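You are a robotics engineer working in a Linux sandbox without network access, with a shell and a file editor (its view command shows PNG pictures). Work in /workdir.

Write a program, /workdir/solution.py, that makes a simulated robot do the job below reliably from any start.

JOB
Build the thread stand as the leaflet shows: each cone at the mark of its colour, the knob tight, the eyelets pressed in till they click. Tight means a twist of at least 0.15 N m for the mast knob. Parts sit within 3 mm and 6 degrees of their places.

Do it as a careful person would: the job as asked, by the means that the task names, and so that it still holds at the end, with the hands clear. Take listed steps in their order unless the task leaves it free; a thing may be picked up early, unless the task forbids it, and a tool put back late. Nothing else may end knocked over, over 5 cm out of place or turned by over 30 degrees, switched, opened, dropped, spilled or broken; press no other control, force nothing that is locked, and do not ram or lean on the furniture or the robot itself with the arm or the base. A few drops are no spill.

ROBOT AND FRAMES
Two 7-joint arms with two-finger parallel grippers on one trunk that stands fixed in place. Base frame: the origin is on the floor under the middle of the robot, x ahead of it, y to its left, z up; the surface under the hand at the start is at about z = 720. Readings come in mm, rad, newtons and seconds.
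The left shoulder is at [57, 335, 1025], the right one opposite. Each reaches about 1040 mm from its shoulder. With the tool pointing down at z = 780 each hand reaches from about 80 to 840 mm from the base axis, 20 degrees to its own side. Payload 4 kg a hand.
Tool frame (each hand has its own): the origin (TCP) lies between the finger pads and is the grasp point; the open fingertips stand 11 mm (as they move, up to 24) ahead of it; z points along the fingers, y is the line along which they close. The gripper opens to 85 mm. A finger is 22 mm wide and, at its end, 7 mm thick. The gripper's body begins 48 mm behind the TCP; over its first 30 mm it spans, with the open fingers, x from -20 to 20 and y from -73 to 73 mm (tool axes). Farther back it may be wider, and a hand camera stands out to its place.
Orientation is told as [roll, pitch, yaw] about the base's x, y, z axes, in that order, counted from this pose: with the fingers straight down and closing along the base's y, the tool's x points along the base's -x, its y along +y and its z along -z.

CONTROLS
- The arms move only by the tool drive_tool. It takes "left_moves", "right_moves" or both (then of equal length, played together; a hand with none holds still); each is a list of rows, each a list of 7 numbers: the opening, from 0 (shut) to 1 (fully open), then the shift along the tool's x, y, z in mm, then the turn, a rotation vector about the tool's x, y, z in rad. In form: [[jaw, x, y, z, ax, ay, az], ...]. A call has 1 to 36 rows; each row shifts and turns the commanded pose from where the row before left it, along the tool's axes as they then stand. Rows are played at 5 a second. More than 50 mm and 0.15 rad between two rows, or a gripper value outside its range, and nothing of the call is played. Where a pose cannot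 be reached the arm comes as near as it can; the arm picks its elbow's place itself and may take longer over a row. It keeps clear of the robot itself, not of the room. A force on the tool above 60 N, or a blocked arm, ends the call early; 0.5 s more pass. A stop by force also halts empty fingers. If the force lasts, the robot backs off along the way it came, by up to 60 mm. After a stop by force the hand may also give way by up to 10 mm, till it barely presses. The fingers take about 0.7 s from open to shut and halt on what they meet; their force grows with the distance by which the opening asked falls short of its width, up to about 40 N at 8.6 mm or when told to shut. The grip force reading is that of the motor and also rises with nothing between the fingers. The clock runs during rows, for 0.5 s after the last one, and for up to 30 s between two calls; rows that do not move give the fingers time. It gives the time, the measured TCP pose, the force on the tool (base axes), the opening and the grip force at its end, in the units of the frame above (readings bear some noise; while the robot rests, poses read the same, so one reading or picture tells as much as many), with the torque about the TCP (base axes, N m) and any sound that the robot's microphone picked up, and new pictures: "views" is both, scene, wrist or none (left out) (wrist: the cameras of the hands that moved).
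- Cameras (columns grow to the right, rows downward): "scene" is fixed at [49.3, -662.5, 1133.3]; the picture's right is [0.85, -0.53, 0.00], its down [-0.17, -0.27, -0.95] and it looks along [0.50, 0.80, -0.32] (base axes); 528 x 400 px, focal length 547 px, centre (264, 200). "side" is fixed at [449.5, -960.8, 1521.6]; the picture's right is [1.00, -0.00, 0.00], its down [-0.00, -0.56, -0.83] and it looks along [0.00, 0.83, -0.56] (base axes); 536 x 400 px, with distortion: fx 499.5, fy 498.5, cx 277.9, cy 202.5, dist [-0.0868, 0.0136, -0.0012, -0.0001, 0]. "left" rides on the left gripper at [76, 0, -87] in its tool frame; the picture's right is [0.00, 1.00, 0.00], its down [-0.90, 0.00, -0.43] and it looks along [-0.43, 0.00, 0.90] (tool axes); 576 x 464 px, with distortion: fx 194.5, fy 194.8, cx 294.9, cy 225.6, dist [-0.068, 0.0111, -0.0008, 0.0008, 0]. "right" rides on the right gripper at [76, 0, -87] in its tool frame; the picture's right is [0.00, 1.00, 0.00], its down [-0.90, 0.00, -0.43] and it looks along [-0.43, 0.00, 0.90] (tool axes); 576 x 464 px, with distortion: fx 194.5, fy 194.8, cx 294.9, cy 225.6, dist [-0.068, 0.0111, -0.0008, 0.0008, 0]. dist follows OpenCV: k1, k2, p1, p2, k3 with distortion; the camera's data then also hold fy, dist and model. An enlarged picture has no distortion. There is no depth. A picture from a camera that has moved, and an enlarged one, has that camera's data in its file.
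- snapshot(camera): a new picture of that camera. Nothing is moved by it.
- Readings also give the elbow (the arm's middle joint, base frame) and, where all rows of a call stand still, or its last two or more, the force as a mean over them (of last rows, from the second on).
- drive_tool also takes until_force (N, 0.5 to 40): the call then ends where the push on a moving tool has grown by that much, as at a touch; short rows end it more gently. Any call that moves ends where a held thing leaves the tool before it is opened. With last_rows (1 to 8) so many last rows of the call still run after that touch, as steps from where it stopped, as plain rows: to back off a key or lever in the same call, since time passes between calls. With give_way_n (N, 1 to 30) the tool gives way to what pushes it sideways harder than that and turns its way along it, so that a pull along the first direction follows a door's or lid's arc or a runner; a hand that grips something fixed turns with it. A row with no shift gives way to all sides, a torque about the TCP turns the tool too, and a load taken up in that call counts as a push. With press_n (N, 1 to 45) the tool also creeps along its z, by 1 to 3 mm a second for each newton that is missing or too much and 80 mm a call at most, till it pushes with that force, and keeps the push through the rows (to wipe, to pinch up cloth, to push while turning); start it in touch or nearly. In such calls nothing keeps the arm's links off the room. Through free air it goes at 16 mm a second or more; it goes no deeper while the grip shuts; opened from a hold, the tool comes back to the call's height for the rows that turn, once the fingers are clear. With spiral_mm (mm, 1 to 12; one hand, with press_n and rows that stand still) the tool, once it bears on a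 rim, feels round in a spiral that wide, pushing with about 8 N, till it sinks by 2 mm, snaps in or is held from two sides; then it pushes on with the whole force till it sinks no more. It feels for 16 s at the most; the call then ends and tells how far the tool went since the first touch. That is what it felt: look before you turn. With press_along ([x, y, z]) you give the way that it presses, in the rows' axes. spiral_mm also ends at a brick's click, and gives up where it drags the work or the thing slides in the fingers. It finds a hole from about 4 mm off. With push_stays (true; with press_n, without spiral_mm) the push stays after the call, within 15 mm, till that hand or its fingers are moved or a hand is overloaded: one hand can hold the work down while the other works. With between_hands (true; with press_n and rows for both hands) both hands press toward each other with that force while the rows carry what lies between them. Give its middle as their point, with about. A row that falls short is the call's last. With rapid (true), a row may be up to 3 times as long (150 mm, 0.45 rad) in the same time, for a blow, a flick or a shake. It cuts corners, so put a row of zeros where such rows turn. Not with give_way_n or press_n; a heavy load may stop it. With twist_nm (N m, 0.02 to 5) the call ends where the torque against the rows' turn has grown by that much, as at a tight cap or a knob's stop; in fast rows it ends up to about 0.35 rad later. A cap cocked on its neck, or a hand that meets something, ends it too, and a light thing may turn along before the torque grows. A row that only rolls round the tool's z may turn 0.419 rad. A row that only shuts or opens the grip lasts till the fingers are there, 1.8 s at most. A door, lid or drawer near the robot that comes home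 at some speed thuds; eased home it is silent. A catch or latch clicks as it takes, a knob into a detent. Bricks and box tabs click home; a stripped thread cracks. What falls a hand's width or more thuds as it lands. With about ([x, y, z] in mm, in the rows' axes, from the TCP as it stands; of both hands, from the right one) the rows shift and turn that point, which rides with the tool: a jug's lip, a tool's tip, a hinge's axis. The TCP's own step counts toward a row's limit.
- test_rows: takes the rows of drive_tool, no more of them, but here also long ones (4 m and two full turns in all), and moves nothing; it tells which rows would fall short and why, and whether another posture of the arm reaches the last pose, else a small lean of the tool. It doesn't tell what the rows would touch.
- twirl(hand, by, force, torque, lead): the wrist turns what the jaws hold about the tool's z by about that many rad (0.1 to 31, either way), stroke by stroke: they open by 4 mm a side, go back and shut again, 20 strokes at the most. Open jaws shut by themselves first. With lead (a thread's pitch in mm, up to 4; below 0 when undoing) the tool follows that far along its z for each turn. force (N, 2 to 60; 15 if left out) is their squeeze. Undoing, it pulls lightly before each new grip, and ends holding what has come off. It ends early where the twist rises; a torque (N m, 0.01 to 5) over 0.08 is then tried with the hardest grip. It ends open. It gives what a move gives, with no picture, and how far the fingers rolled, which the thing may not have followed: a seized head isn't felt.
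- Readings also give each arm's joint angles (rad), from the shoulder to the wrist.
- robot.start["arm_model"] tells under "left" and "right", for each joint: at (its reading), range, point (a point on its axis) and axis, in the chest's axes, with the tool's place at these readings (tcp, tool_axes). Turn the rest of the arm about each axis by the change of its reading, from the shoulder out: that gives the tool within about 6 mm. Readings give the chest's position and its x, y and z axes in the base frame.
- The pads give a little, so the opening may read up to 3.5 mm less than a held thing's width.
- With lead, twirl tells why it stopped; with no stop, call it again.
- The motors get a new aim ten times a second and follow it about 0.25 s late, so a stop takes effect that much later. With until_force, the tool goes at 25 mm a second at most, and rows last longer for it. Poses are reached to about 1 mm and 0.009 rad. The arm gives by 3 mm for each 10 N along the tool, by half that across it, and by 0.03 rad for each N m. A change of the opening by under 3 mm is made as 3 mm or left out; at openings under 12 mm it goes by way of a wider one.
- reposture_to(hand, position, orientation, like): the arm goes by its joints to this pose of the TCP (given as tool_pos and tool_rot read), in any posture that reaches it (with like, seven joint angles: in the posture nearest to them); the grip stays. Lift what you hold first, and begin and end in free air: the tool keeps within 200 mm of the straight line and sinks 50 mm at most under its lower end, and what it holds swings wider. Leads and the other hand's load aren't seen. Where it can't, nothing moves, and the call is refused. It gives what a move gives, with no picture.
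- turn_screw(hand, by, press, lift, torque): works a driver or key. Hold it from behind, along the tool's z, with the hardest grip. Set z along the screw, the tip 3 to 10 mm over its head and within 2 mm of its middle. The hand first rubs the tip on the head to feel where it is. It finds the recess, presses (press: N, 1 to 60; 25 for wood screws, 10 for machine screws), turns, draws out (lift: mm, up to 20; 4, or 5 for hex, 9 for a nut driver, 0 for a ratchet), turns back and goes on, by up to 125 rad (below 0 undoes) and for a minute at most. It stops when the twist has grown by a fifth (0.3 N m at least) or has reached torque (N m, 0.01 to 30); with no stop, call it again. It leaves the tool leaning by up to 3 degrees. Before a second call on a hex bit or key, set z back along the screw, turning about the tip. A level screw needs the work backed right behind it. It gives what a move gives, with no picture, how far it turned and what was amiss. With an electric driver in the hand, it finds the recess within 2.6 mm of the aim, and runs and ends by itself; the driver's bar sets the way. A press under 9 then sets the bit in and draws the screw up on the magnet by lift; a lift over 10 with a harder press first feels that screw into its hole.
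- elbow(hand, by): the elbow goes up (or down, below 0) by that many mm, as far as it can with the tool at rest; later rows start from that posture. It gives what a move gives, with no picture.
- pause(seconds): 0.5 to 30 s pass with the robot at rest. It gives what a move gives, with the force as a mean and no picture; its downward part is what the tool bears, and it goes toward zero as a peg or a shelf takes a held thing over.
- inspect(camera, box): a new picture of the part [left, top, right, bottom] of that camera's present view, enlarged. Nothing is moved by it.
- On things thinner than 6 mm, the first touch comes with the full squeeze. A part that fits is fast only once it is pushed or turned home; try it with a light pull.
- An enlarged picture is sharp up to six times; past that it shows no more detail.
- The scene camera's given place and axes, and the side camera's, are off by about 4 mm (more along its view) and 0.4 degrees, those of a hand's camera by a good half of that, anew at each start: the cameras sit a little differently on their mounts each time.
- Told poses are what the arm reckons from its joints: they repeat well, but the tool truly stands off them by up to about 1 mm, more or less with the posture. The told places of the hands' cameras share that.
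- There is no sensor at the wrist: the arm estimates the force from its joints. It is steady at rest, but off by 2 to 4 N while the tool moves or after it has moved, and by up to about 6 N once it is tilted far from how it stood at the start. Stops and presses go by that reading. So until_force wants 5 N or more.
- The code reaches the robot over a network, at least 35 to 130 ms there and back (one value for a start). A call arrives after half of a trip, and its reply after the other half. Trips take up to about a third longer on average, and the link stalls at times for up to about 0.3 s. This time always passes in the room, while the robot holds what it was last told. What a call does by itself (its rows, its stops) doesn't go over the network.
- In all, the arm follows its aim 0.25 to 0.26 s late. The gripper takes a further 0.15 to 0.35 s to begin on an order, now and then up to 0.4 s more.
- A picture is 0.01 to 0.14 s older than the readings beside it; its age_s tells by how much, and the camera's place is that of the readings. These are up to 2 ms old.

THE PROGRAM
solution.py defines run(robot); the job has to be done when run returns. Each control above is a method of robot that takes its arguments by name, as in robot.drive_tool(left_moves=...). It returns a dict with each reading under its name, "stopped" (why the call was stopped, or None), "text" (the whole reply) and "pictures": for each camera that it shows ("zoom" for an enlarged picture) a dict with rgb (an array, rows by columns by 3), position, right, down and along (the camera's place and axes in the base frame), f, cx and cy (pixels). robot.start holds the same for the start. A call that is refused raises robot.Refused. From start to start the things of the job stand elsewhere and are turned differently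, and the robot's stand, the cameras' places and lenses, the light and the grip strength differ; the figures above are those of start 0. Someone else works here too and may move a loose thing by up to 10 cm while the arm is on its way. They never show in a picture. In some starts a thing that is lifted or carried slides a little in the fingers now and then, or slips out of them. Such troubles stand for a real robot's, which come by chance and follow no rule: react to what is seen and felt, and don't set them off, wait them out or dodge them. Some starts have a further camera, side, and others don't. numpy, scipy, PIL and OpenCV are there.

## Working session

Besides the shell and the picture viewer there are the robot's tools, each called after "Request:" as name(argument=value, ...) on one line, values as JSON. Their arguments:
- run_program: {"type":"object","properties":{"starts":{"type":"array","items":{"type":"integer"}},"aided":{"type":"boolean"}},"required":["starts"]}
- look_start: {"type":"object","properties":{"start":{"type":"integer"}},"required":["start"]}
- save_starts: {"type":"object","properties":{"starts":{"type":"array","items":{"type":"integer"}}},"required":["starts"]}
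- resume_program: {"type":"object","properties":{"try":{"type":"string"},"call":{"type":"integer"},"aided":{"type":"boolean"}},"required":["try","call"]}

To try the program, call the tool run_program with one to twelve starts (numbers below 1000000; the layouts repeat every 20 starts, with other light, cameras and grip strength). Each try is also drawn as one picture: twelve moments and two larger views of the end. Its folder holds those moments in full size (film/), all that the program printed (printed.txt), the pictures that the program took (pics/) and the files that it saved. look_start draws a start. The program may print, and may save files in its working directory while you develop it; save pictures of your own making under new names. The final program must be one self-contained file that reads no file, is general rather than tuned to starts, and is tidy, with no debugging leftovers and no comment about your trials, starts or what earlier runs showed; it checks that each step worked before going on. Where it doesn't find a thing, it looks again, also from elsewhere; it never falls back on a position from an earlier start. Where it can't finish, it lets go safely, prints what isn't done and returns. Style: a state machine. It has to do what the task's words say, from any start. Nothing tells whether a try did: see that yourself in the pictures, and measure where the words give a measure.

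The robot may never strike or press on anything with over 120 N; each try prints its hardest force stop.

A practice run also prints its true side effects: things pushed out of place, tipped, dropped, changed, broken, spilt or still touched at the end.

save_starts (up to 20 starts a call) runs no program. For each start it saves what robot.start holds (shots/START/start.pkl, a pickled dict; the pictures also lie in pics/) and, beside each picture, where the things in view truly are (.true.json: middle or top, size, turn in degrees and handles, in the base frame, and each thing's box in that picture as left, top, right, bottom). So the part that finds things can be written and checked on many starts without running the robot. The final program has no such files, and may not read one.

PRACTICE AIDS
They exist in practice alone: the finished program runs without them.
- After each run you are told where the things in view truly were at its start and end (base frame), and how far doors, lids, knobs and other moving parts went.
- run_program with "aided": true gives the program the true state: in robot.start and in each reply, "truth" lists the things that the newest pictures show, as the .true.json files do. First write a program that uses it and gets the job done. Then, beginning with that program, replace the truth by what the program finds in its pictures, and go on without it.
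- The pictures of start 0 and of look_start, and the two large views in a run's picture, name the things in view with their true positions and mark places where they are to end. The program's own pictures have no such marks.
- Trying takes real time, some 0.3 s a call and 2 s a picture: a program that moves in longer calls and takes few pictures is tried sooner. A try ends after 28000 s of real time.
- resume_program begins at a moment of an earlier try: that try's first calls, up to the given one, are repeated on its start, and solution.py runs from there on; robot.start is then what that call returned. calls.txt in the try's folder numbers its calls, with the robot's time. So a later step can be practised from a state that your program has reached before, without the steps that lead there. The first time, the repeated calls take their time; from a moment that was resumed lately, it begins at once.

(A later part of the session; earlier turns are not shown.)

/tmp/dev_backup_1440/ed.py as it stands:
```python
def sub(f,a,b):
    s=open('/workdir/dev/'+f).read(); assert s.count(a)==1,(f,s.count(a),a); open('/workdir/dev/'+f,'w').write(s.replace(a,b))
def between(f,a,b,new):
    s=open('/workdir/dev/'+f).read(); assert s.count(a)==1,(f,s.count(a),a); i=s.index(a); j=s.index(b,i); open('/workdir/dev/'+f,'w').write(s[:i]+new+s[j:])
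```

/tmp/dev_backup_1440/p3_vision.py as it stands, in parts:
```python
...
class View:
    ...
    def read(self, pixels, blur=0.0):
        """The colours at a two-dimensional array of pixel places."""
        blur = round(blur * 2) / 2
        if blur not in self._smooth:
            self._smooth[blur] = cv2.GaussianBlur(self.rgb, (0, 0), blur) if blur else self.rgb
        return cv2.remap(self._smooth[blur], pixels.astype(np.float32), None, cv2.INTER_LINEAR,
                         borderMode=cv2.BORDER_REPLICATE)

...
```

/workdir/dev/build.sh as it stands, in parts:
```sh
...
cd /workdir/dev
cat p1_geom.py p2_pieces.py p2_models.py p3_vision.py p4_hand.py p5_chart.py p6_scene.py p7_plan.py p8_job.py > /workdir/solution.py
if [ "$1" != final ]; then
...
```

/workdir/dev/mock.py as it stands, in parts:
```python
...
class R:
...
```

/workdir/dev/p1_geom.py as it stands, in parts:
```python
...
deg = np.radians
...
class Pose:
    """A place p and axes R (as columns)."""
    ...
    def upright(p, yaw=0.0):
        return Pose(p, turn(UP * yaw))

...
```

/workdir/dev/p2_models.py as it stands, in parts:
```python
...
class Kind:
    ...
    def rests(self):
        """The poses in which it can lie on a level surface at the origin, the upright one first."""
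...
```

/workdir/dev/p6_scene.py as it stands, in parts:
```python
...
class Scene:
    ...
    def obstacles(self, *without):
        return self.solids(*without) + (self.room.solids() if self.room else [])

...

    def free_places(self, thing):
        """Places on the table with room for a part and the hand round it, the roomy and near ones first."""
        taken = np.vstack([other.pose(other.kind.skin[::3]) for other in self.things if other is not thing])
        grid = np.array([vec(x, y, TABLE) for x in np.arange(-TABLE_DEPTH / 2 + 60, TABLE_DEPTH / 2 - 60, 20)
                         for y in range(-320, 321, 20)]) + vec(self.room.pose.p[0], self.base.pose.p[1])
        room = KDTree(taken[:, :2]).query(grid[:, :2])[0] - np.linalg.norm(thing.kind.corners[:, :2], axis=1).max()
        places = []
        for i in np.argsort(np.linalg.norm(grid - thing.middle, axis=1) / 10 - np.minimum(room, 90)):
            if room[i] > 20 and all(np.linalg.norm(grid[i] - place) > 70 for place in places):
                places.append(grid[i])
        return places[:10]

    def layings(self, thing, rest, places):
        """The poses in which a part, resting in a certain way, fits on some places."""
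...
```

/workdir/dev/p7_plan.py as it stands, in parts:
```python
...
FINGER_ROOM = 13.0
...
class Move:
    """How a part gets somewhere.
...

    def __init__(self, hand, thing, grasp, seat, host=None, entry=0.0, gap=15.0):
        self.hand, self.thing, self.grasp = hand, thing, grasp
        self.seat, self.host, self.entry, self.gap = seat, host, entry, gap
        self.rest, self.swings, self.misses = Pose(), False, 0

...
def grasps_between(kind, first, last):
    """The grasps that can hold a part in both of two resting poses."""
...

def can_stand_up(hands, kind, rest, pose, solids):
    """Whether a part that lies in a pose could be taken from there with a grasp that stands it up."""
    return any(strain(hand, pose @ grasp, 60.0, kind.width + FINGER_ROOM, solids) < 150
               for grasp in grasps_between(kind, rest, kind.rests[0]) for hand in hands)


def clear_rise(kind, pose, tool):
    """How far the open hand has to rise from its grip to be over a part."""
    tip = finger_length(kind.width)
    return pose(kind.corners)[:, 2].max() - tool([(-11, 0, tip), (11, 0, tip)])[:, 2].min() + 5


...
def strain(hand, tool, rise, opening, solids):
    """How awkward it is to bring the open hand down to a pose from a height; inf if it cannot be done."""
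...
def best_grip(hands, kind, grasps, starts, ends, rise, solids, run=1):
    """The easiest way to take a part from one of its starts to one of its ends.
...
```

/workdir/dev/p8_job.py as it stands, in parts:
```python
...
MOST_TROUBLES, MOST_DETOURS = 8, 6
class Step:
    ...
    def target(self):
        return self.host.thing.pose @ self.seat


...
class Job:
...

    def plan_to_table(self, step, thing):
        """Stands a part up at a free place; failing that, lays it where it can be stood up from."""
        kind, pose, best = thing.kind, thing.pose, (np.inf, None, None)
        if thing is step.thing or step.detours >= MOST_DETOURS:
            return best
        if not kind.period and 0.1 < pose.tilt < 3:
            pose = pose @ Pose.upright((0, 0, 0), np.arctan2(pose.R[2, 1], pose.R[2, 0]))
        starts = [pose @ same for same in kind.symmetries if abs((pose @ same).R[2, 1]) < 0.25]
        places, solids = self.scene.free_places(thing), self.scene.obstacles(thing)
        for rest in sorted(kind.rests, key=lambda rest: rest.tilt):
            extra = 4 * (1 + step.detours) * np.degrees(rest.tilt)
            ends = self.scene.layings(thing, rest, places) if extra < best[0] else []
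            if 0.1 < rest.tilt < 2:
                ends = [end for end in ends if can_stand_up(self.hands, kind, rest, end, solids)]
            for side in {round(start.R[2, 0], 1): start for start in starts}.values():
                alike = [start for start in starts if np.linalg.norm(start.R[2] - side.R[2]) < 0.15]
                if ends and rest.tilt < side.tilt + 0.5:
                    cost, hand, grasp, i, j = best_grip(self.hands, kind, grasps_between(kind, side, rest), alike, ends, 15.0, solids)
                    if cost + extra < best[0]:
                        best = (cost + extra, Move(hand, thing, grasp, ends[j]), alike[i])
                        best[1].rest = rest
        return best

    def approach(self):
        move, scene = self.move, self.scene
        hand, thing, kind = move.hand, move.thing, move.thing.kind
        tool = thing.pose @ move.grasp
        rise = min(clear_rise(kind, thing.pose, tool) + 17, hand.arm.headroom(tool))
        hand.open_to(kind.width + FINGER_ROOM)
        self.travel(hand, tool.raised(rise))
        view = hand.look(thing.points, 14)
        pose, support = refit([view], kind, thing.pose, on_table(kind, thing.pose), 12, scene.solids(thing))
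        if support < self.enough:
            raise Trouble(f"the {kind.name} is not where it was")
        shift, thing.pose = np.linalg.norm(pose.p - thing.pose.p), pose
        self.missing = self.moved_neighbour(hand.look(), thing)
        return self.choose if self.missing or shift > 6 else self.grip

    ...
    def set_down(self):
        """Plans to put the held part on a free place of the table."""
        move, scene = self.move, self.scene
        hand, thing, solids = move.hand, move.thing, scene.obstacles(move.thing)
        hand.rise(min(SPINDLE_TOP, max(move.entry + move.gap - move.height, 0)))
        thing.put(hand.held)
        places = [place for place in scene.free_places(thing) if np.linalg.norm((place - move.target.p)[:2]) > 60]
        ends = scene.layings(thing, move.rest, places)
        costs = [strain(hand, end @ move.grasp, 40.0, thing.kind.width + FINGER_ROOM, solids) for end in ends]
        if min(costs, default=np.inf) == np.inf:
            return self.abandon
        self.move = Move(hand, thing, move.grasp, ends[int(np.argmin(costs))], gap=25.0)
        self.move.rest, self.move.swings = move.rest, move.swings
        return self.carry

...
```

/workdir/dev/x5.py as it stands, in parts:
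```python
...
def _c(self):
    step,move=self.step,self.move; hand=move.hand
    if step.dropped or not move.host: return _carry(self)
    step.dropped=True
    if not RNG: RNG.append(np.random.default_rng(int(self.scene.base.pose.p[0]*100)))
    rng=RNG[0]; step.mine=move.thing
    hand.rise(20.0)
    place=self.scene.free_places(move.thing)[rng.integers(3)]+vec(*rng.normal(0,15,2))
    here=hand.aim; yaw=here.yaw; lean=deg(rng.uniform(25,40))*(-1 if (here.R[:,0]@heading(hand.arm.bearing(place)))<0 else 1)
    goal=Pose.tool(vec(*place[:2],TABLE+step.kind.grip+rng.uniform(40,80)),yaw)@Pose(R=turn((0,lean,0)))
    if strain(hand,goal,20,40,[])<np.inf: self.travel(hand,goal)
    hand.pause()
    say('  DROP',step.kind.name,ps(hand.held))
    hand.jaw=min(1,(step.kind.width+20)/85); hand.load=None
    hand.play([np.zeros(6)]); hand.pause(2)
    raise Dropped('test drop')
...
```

```bash
cd /workdir/dev; python3 - <<'E'
exec(open('ed.py').read())
between('p7_plan.py','def can_stand_up(','def clear_rise(','''def can_take(hand, kind, rest, pose, solids):
    """Whether a hand could take a resting part with a grasp that also holds it upright."""
    return any(strain(hand, pose @ grasp, 60.0, kind.width + FINGER_ROOM, solids) < 60 + np.degrees(rest.tilt)
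               for grasp in grasps_between(kind, rest, kind.rests[0]))


''')
between('p8_job.py','    def plan_to_table(','    def approach(self):','''    def plan_to_table(self, step, thing):
        """Like plan_to_seat, for a move to a free place.

        A lying part is stood up or, failing that, laid where it can be stood up from. A standing
        part is put where both hands reach it.
        """
        kind, pose, best = thing.kind, thing.pose, (np.inf, None, None)
        if thing is step.thing or step.detours >= MOST_DETOURS:
            return best
        if not kind.period and 0.1 < pose.tilt < 3:
            pose = pose @ Pose.upright((0, 0, 0), np.arctan2(pose.R[2, 1], pose.R[2, 0]))
        starts = [pose @ same for same in kind.symmetries if abs((pose @ same).R[2, 1]) < 0.25]
        stands = any(start.tilt < deg(25) for start in starts)
        places = self.scene.free_places(thing, thing.middle * (1, 0, 1) if stands else thing.middle)
        solids, sides = self.scene.obstacles(thing), {round(start.R[2, 0], 1): start for start in starts}.values()
        for rest in kind.rests[:1] if stands else sorted(kind.rests, key=lambda rest: rest.tilt):
            extra = 4 * (1 + step.detours) * np.degrees(rest.tilt)
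            ends = self.scene.layings(thing, rest, places) if extra < best[0] else []
            if stands or 0.1 < rest.tilt < 2:
                ends = [end for end in ends
                        if sum(can_take(hand, kind, rest, end, solids) for hand in self.hands) > stands]
            for side in (side for side in sides if ends and rest.tilt < side.tilt + 0.5):
                alike = [start for start in starts if np.linalg.norm(start.R[2] - side.R[2]) < 0.15]
                grasps = grasps_between(kind, side, rest)
                cost, hand, grasp, i, j = best_grip(self.hands, kind, grasps, alike, ends, 15.0, solids)
                if cost + extra < best[0]:
                    best = (cost + extra, Move(hand, thing, grasp, ends[j], rest=rest), alike[i])
        return best

''')
sub('p7_plan.py','entry=0.0, gap=15.0):\n        self.hand, self.thing, self.grasp = hand, thing, grasp','entry=0.0, gap=15.0, rest=Pose()):\n        self.hand, self.thing, self.grasp, self.rest = hand, thing, grasp, rest')
sub('p7_plan.py','self.rest, self.swings, self.misses = Pose(), False, 0','self.swings, self.misses = False, 0')
sub('p8_job.py','''ends[int(np.argmin(costs))], gap=25.0)
        self.move.rest, self.move.swings = move.rest, move.swings
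''','''ends[int(np.argmin(costs))], gap=25.0, rest=move.rest)
        self.move.swings = move.swings
''')
sub('p8_job.py','''        places = [place for place in scene.free_places(thing) if np.linalg.norm((place - move.target.p)[:2]) > 60]
''','''        places = [place for place in scene.free_places(thing, thing.middle)
                  if np.linalg.norm((place - move.target.p)[:2]) > 60]
''')
sub('p6_scene.py','def free_places(self, thing):\n        """Places on the table with room for a part and the hand round it, the roomy and near ones first."""','def free_places(self, thing, near):\n        """Places on the table with room for a part and the hand round it; the roomy ones near a point first."""')
sub('p6_scene.py','grid - thing.middle, axis=1','grid - near, axis=1')
sub('x5.py','free_places(move.thing)','free_places(move.thing,move.thing.middle)')
E
./build.sh final; OMP_NUM_THREADS=1 python3 mock.py 10 & OMP_NUM_THREADS=1 python3 t8.py 0 20 | cut -c1-150; wait; ./build.sh x5.py
```

```text
OK   0 0 blue cone t95 [-11. 271.] gap 59 l[35, 60]T0 l[0, 0] cpu 1
OK   7 1 cone holder t180 [  84. -220.] gap 6 l[0, 0]T180 l[45, 39]T96 l[36, 60]T0 r[0, 0] cpu 5
OK   14 2 yellow cone t180 [ 45. 175.] gap 36 l[0, 0] cpu 0
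OK   1 3 red cone t95 [ 37. 192.] gap 0 l[0, 0] cpu 0
OK   8 4 lower mast t90 [  12. -268.] gap 38 r[30, 60]T0 r[0, 0] cpu 0
OK   15 5 coupler t90 [-201. -171.] gap 27 l[30, 60]T0 l[0, 0] cpu 1
OK   2 6 threaded mast t90 [  -9. -301.] gap 1 r[30, 60]T0 r[0, 0] cpu 0
OK   9 7 guide arm t90 [-95.  -6.] gap 31 r[45, 45]T0 l[0, 0] cpu 1
FAIL 16 8 knob t90 [  15. -138.] gap 4 the knob cannot be reached cpu 2
OK   3 9 eyelet t90 [-194. -113.] gap 34 l[60, 30]T0 r[0, 0] cpu 2
OK   11 10 blue cone t95 [-25. 180.] gap 32 l[35, 60]T0 l[0, 0] cpu 1
OK   18 11 cone holder t180 [-111. -248.] gap 8 r[45, 39]T96 r[51, 45]T0 r[0, 0] cpu 2
OK   5 12 yellow cone t95 [-67. 169.] gap 3 l[24, 24] cpu 0
OK   12 13 red cone t95 [-22. 230.] gap 28 l[0, 0] cpu 0
OK   19 14 lower mast t90 [ -50. -288.] gap 13 r[60, 30]T0 r[0, 0] cpu 0
OK   6 15 coupler t90 [-146. -247.] gap 29 r[30, 60]T0 l[0, 0] cpu 1
OK   13 16 threaded mast t90 [ 189. -322.] gap 32 r[0, 0]T90 r[30, 60]T0 r[0, 0] cpu 2
OK   0 17 guide arm t90 [-150.  -48.] gap 7 l[45, 45]T0 l[0, 0] cpu 1
OK   7 18 knob t90 [  99. -281.] gap 47 r[45, 45]T0 r[0, 2] cpu 3
OK   14 19 eyelet t90 [ -49. -147.] gap 19 r[30, 60]T0 l[0, 0] cpu 3
Not finished, because the knob was not found. Not in place: knob, eyelet, eyelet, eyelet.
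10 padL padL padL conR conR conR[8, 8] yelL redL bluL lowL[8, 8] couR[16, 16] thrL[16, 16] guiL[8, 8] !the knob cannot be reached! !the knob was not found! !the knob was not found! !the knob was not found! !the knob was not found! !the knob was not found! !the knob was not found! !the knob was not found! !the knob was not found! sim 878 calls 453 pics 141 slack -0 cpu 25 [2.7, 'choose']
```

```bash
cd /workdir/dev; ls; wc -l p*.py; cat p7_plan.py
```

```text
build.sh
c1.py
c10.py
c2.py
c3.py
c4.py
c5.py
c6.py
c7.py
c8.py
c9.py
dbg.py
e1.py
e2.py
e3.py
e4.py
ed.py
kin.py
lens2.pkl
lib0.py
lint.py
mock.py
off.py
old
ortho.py
p1_geom.py
p2_models.py
p2_pieces.py
p3_vision.py
p4_hand.py
p5_chart.py
p6_scene.py
p7_plan.py
p8_job.py
r.py
res.py
show.py
stats.py
sv.py
t1.py
t2.py
t3.py
t4.py
t5.py
t6.py
t7.py
t8.py
t9.py
tools.py
x1.py
x2.py
x3.py
x4.py
x5.py
x6.py
  100 p1_geom.py
  140 p2_models.py
   90 p2_pieces.py
  212 p3_vision.py
  253 p4_hand.py
  118 p5_chart.py
  162 p6_scene.py
  198 p7_plan.py
  737 p8_job.py
 2010 total

# ---------------------------------------------------------------- grips and routes

CLEARANCE = 20.0
CRUISING_HEIGHT = 125.0
FINGER_ROOM = 13.0
GENTLE, STEEPEST = deg(25), deg(62)
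# How far aside a part is offered at each try, in the direction that the camera judges worst.
RETRIES = (0.0, 1.8, -1.8, 3.4, -3.4)


class Move:
    """How a part gets somewhere.

    grasp is the tool's pose in the part's axes, and seat the part's last pose in the axes of
    its host, or in the base frame if it is to rest on the table. rest is a way in which it can
    be put on the table with this grasp.
    """

    def __init__(self, hand, thing, grasp, seat, host=None, entry=0.0, gap=15.0, rest=Pose()):
        self.hand, self.thing, self.grasp, self.rest = hand, thing, grasp, rest
        self.seat, self.host, self.entry, self.gap = seat, host, entry, gap
        self.swings, self.misses = False, 0

    @property
    def target(self):
        return self.host.pose @ self.seat if self.host else self.seat

    @property
    def axis(self):
        return self.target.R[:, 2] if self.host else UP

    def over(self, height):
        """The tool's pose that has the held part at a height over its seat; after a miss, a little aside."""
        tool = self.target.moved(self.axis * height) @ self.hand.hold.inverse()
        return tool.moved(np.cross(tool.R[:, 1], self.axis) * RETRIES[self.misses])

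    @property
    def height(self):
        """How high over its seat the held part is."""
        return float((self.hand.held.p - self.target.p) @ self.axis)


def grasp_from_above(kind, yaw, lean):
    """The tool's pose in the axes of an upright part, leaning about the line of closing."""
    pivot = finger_length(kind.width) - 6
    tips = Pose.tool((0, 0, kind.grip - pivot + 11 * abs(np.sin(lean))), yaw)
    return tips @ Pose(R=turn((0, lean, 0))) @ Pose((0, 0, -pivot))


def grasp_aslant(kind, yaw, lean, rests):
    """The grasp at a steep lean that covers most of the part and clears the table in two poses."""
    tip = finger_length(kind.width)
    band = np.linspace(kind.grip - tip, min(kind.height, kind.grip), 15)[:, None] * UP
    middle = Pose.tool(band.mean(0), yaw) @ Pose(R=turn((0, lean, 0)))
    best = (0.28, None)
    for depth, side in itertools.product(np.arange(-2.0, 13.0), np.arange(-8.0, 9.0, 2.0)):
        tool = middle @ Pose((side, 0, depth - tip))
        ends = tool([(-11, 0, tip), (11, 0, tip)])
        if all(rest(ends)[:, 2].min() > rest(kind.corners)[:, 2].min() + 0.7 for rest in rests):
            x, _, z = tool.inverse()(band).T
            merit = np.mean((np.abs(x) < 10) & (z < tip - 1)) + 0.01 * (depth - abs(side))
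            best = max(best, (merit, tool), key=lambda entry: entry[0])
    return best[1]


@functools.lru_cache
def grasps_between(kind, first, last):
    """The grasps that can hold a part in both of two resting poses."""
    grasps = []
    for yaw, lean in itertools.product((0, np.pi), deg(range(-165, 181, 15))):
        tool = Pose.tool((0, 0, 0), yaw) @ Pose(R=turn((0, lean, 0)))
        if min((first @ tool).tilt, (last @ tool).tilt) > np.pi - STEEPEST:
            grasps.append(grasp_aslant(kind, yaw, lean, (first, last)))
    return [grasp for grasp in grasps if grasp]


def can_take(hand, kind, rest, pose, solids):
    """Whether a hand could take a resting part with a grasp that also holds it upright."""
    return any(strain(hand, pose @ grasp, 60.0, kind.width + FINGER_ROOM, solids) < 60 + np.degrees(rest.tilt)
               for grasp in grasps_between(kind, rest, kind.rests[0]))


def clear_rise(kind, pose, tool):
    """How far the open hand has to rise from its grip to be over a part."""
    tip = finger_length(kind.width)
    return pose(kind.corners)[:, 2].max() - tool([(-11, 0, tip), (11, 0, tip)])[:, 2].min() + 5


def lean_of(tool):
    """The turn, in its own axes, that took a tool away from pointing straight down."""
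    return turn_vector(Pose.tool(tool.p, tool.yaw).R.T @ tool.R)


def gentle(lean):
    """As much of a lean as the hand keeps on its way."""
    return lean * GENTLE / max(np.linalg.norm(lean), GENTLE)


def strain(hand, tool, rise, opening, solids):
    """How awkward it is to bring the open hand down to a pose from a height; inf if it cannot be done."""
    lean = np.pi - tool.tilt
    if lean > STEEPEST:
        return np.inf
    slack = min(hand.arm.slack(tool), hand.arm.slack(tool.raised(rise)))
    wind = np.degrees(np.pi - abs(np.pi - hand.arm.winding(tool)) - 0.6 * max(0, lean - deg(16)))
    if lean > GENTLE:
        # The wrist keeps off the trunk and the other arm, and the hand can straighten on its way up.
        wrist = tool((0, 0, -WRIST_LENGTH))
        eased = Pose.tool(tool.p, tool.yaw).raised(CRUISING_HEIGHT) @ Pose(R=turn(gentle(lean_of(tool))))
        slack = min(slack, wrist[0] - 210, hand.side * wrist[1] + 200, hand.arm.slack(eased))
    if slack < 0 or wind < 14:
        return np.inf
    points = tool(hand_shape(round(opening))[1])
    low, high = points.min(0) - 14, points.max(0) + 14
    # Points under a solid have passed it on their way down.
    gaps = np.array([14] + [solid.gap(np.maximum(points, (-np.inf, -np.inf, solid.low[2] + 1)), 14)
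                            for solid in solids if np.all(solid.low < high) and np.all(solid.high > low)])
    if gaps.min() < -0.5:
        return np.inf
    across = max(0, -hand.side * tool.p[1] - 100)
    return (max(0, 30 - slack) ** 2 / 30 + max(0, 40 - wind) ** 2 / 15 + ((14 - gaps) ** 2).sum() / 2
            + across / 3 + 2 * np.degrees(lean))


def best_grip(hands, kind, grasps, starts, ends, rise, solids, run=1):
    """The easiest way to take a part from one of its starts to one of its ends.

    A part that is to be turned at its end needs a run of neighbouring ends within reach.
    Gives the cost, the hand, the grasp and the numbers of the start and the end.
    """
    opening, best = kind.width + FINGER_ROOM, (np.inf, None, None, 0, 0)
    body, fingers = solids_of(kind.model, Pose()), hand_shape(round(opening))[1]
    for grasp in grasps:
        picks, puts = [start @ grasp for start in starts], [end @ grasp for end in ends]
        leaning = sum(2 * np.degrees(np.pi - max(tool.tilt for tool in tools)) for tools in (picks, puts))
        if leaning > best[0] or gap(body, grasp(fingers), 1.0) < 0:
            continue
        for hand in hands:
            first = np.array([strain(hand, tool, clear_rise(kind, start, tool) + 10, opening, solids)
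                              for start, tool in zip(starts, picks)])
            if first.min() >= best[0]:
                continue
            last = np.array([strain(hand, tool, max(rise, clear_rise(kind, end, tool)), opening, solids)
                             + 8 * (1 - np.cos(tool.yaw)) for end, tool in zip(ends, puts)])
            last = np.max([np.roll(last, k - run // 2) for k in range(run)], axis=0)
            turning = np.subtract.outer(*[[hand.arm.winding(tool) for tool in tools] for tools in (picks, puts)])
            costs = first[:, None] + last + np.abs(turning)
            i, j = np.unravel_index(costs.argmin(), costs.shape)
            if costs[i, j] < best[0]:
                best = (costs[i, j], hand, grasp, i, j)
    return best


def route(hand, goal, solids):
    """Poses that lead from the hand's aim to a goal, up, across and down, clear of the solids."""
    arm, start = hand.arm, hand.aim
    points = hand_shape(round(hand.opening))[1]
    if hand.load:
        points = np.vstack([points, hand.hold(hand.load.kind.skin)])
    stride = 18.0 if hand.load else 28.0
    ends = [(pose.p[:2], gap(solids, pose(points), CLEARANCE)) for pose in (start, goal)]
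    # A stop is a place, the wrist's winding and the tool's lean.
    first, last = (np.r_[pose.p, arm.winding(pose), lean_of(pose)] for pose in (start, goal))

    def pose_at(stop):
        pose = Pose.tool(stop[:3], arm.bearing(stop) + hand.side * stop[3]) @ Pose(R=turn(stop[4:]))
        return pose.raised(min(arm.headroom(pose), 0))

    def aloft(stop, level):
        eased, straight = (np.r_[stop[:2], level, stop[3], gentle(stop[4:]) * share] for share in (1, 0))
        return straight if arm.slack(pose_at(eased)) < min(arm.slack(pose_at(straight)) - 2, 30) else eased

    def path(level, inward):
        a, b = aloft(first, level), aloft(last, level)
        bends = [np.r_[min(stop[0], max(a[0], b[0]) - inward), stop[1:]] for stop in (a, b) if inward]
        stops, poses = [first, a, *bends, b, last], []
        for here, there in zip(stops, stops[1:]):
            change = there - here
            swing = abs(change[3]) + np.linalg.norm(change[4:])
            count = int(np.ceil(max(np.linalg.norm(change[:3]) / stride, swing / 0.1) - 1e-6))
            even = np.arange(1, count + 1) / max(count, 1)
            poses += [pose_at(here + change * t) for t in even - 0.4 * np.sin(2 * np.pi * even) / (2 * np.pi)]
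        return poses[:-1] + [goal]

    def clear(pose, clearance, widening):
        need = min([clearance] + [room + widening * np.linalg.norm(pose.p[:2] - end) for end, room in ends])
        return arm.slack(pose) > -1 and gap(solids, pose(points), CLEARANCE) >= need - 1.5

    lowest = max(start.p[2], goal.p[2])
    if np.linalg.norm((goal.p - start.p)[:2]) > 120:
        lowest = max(lowest, TABLE + CRUISING_HEIGHT + start.p[2] - start(points)[:, 2].min())
    choices = sorted(itertools.product(range(0, 330, 30), (0, 100, 200, 300)), key=lambda c: c[0] + 0.8 * c[1])
    for margins, (rise, inward) in itertools.product(((CLEARANCE, 0.25), (CLEARANCE, 0), (10, 0), (3, 0)), choices):
        poses = path(lowest + rise, inward)
        if all(clear(pose, *margins) for pose in poses[:-1]):
            return poses
    raise Trouble(f"no clear way for the {hand.name} hand")
```

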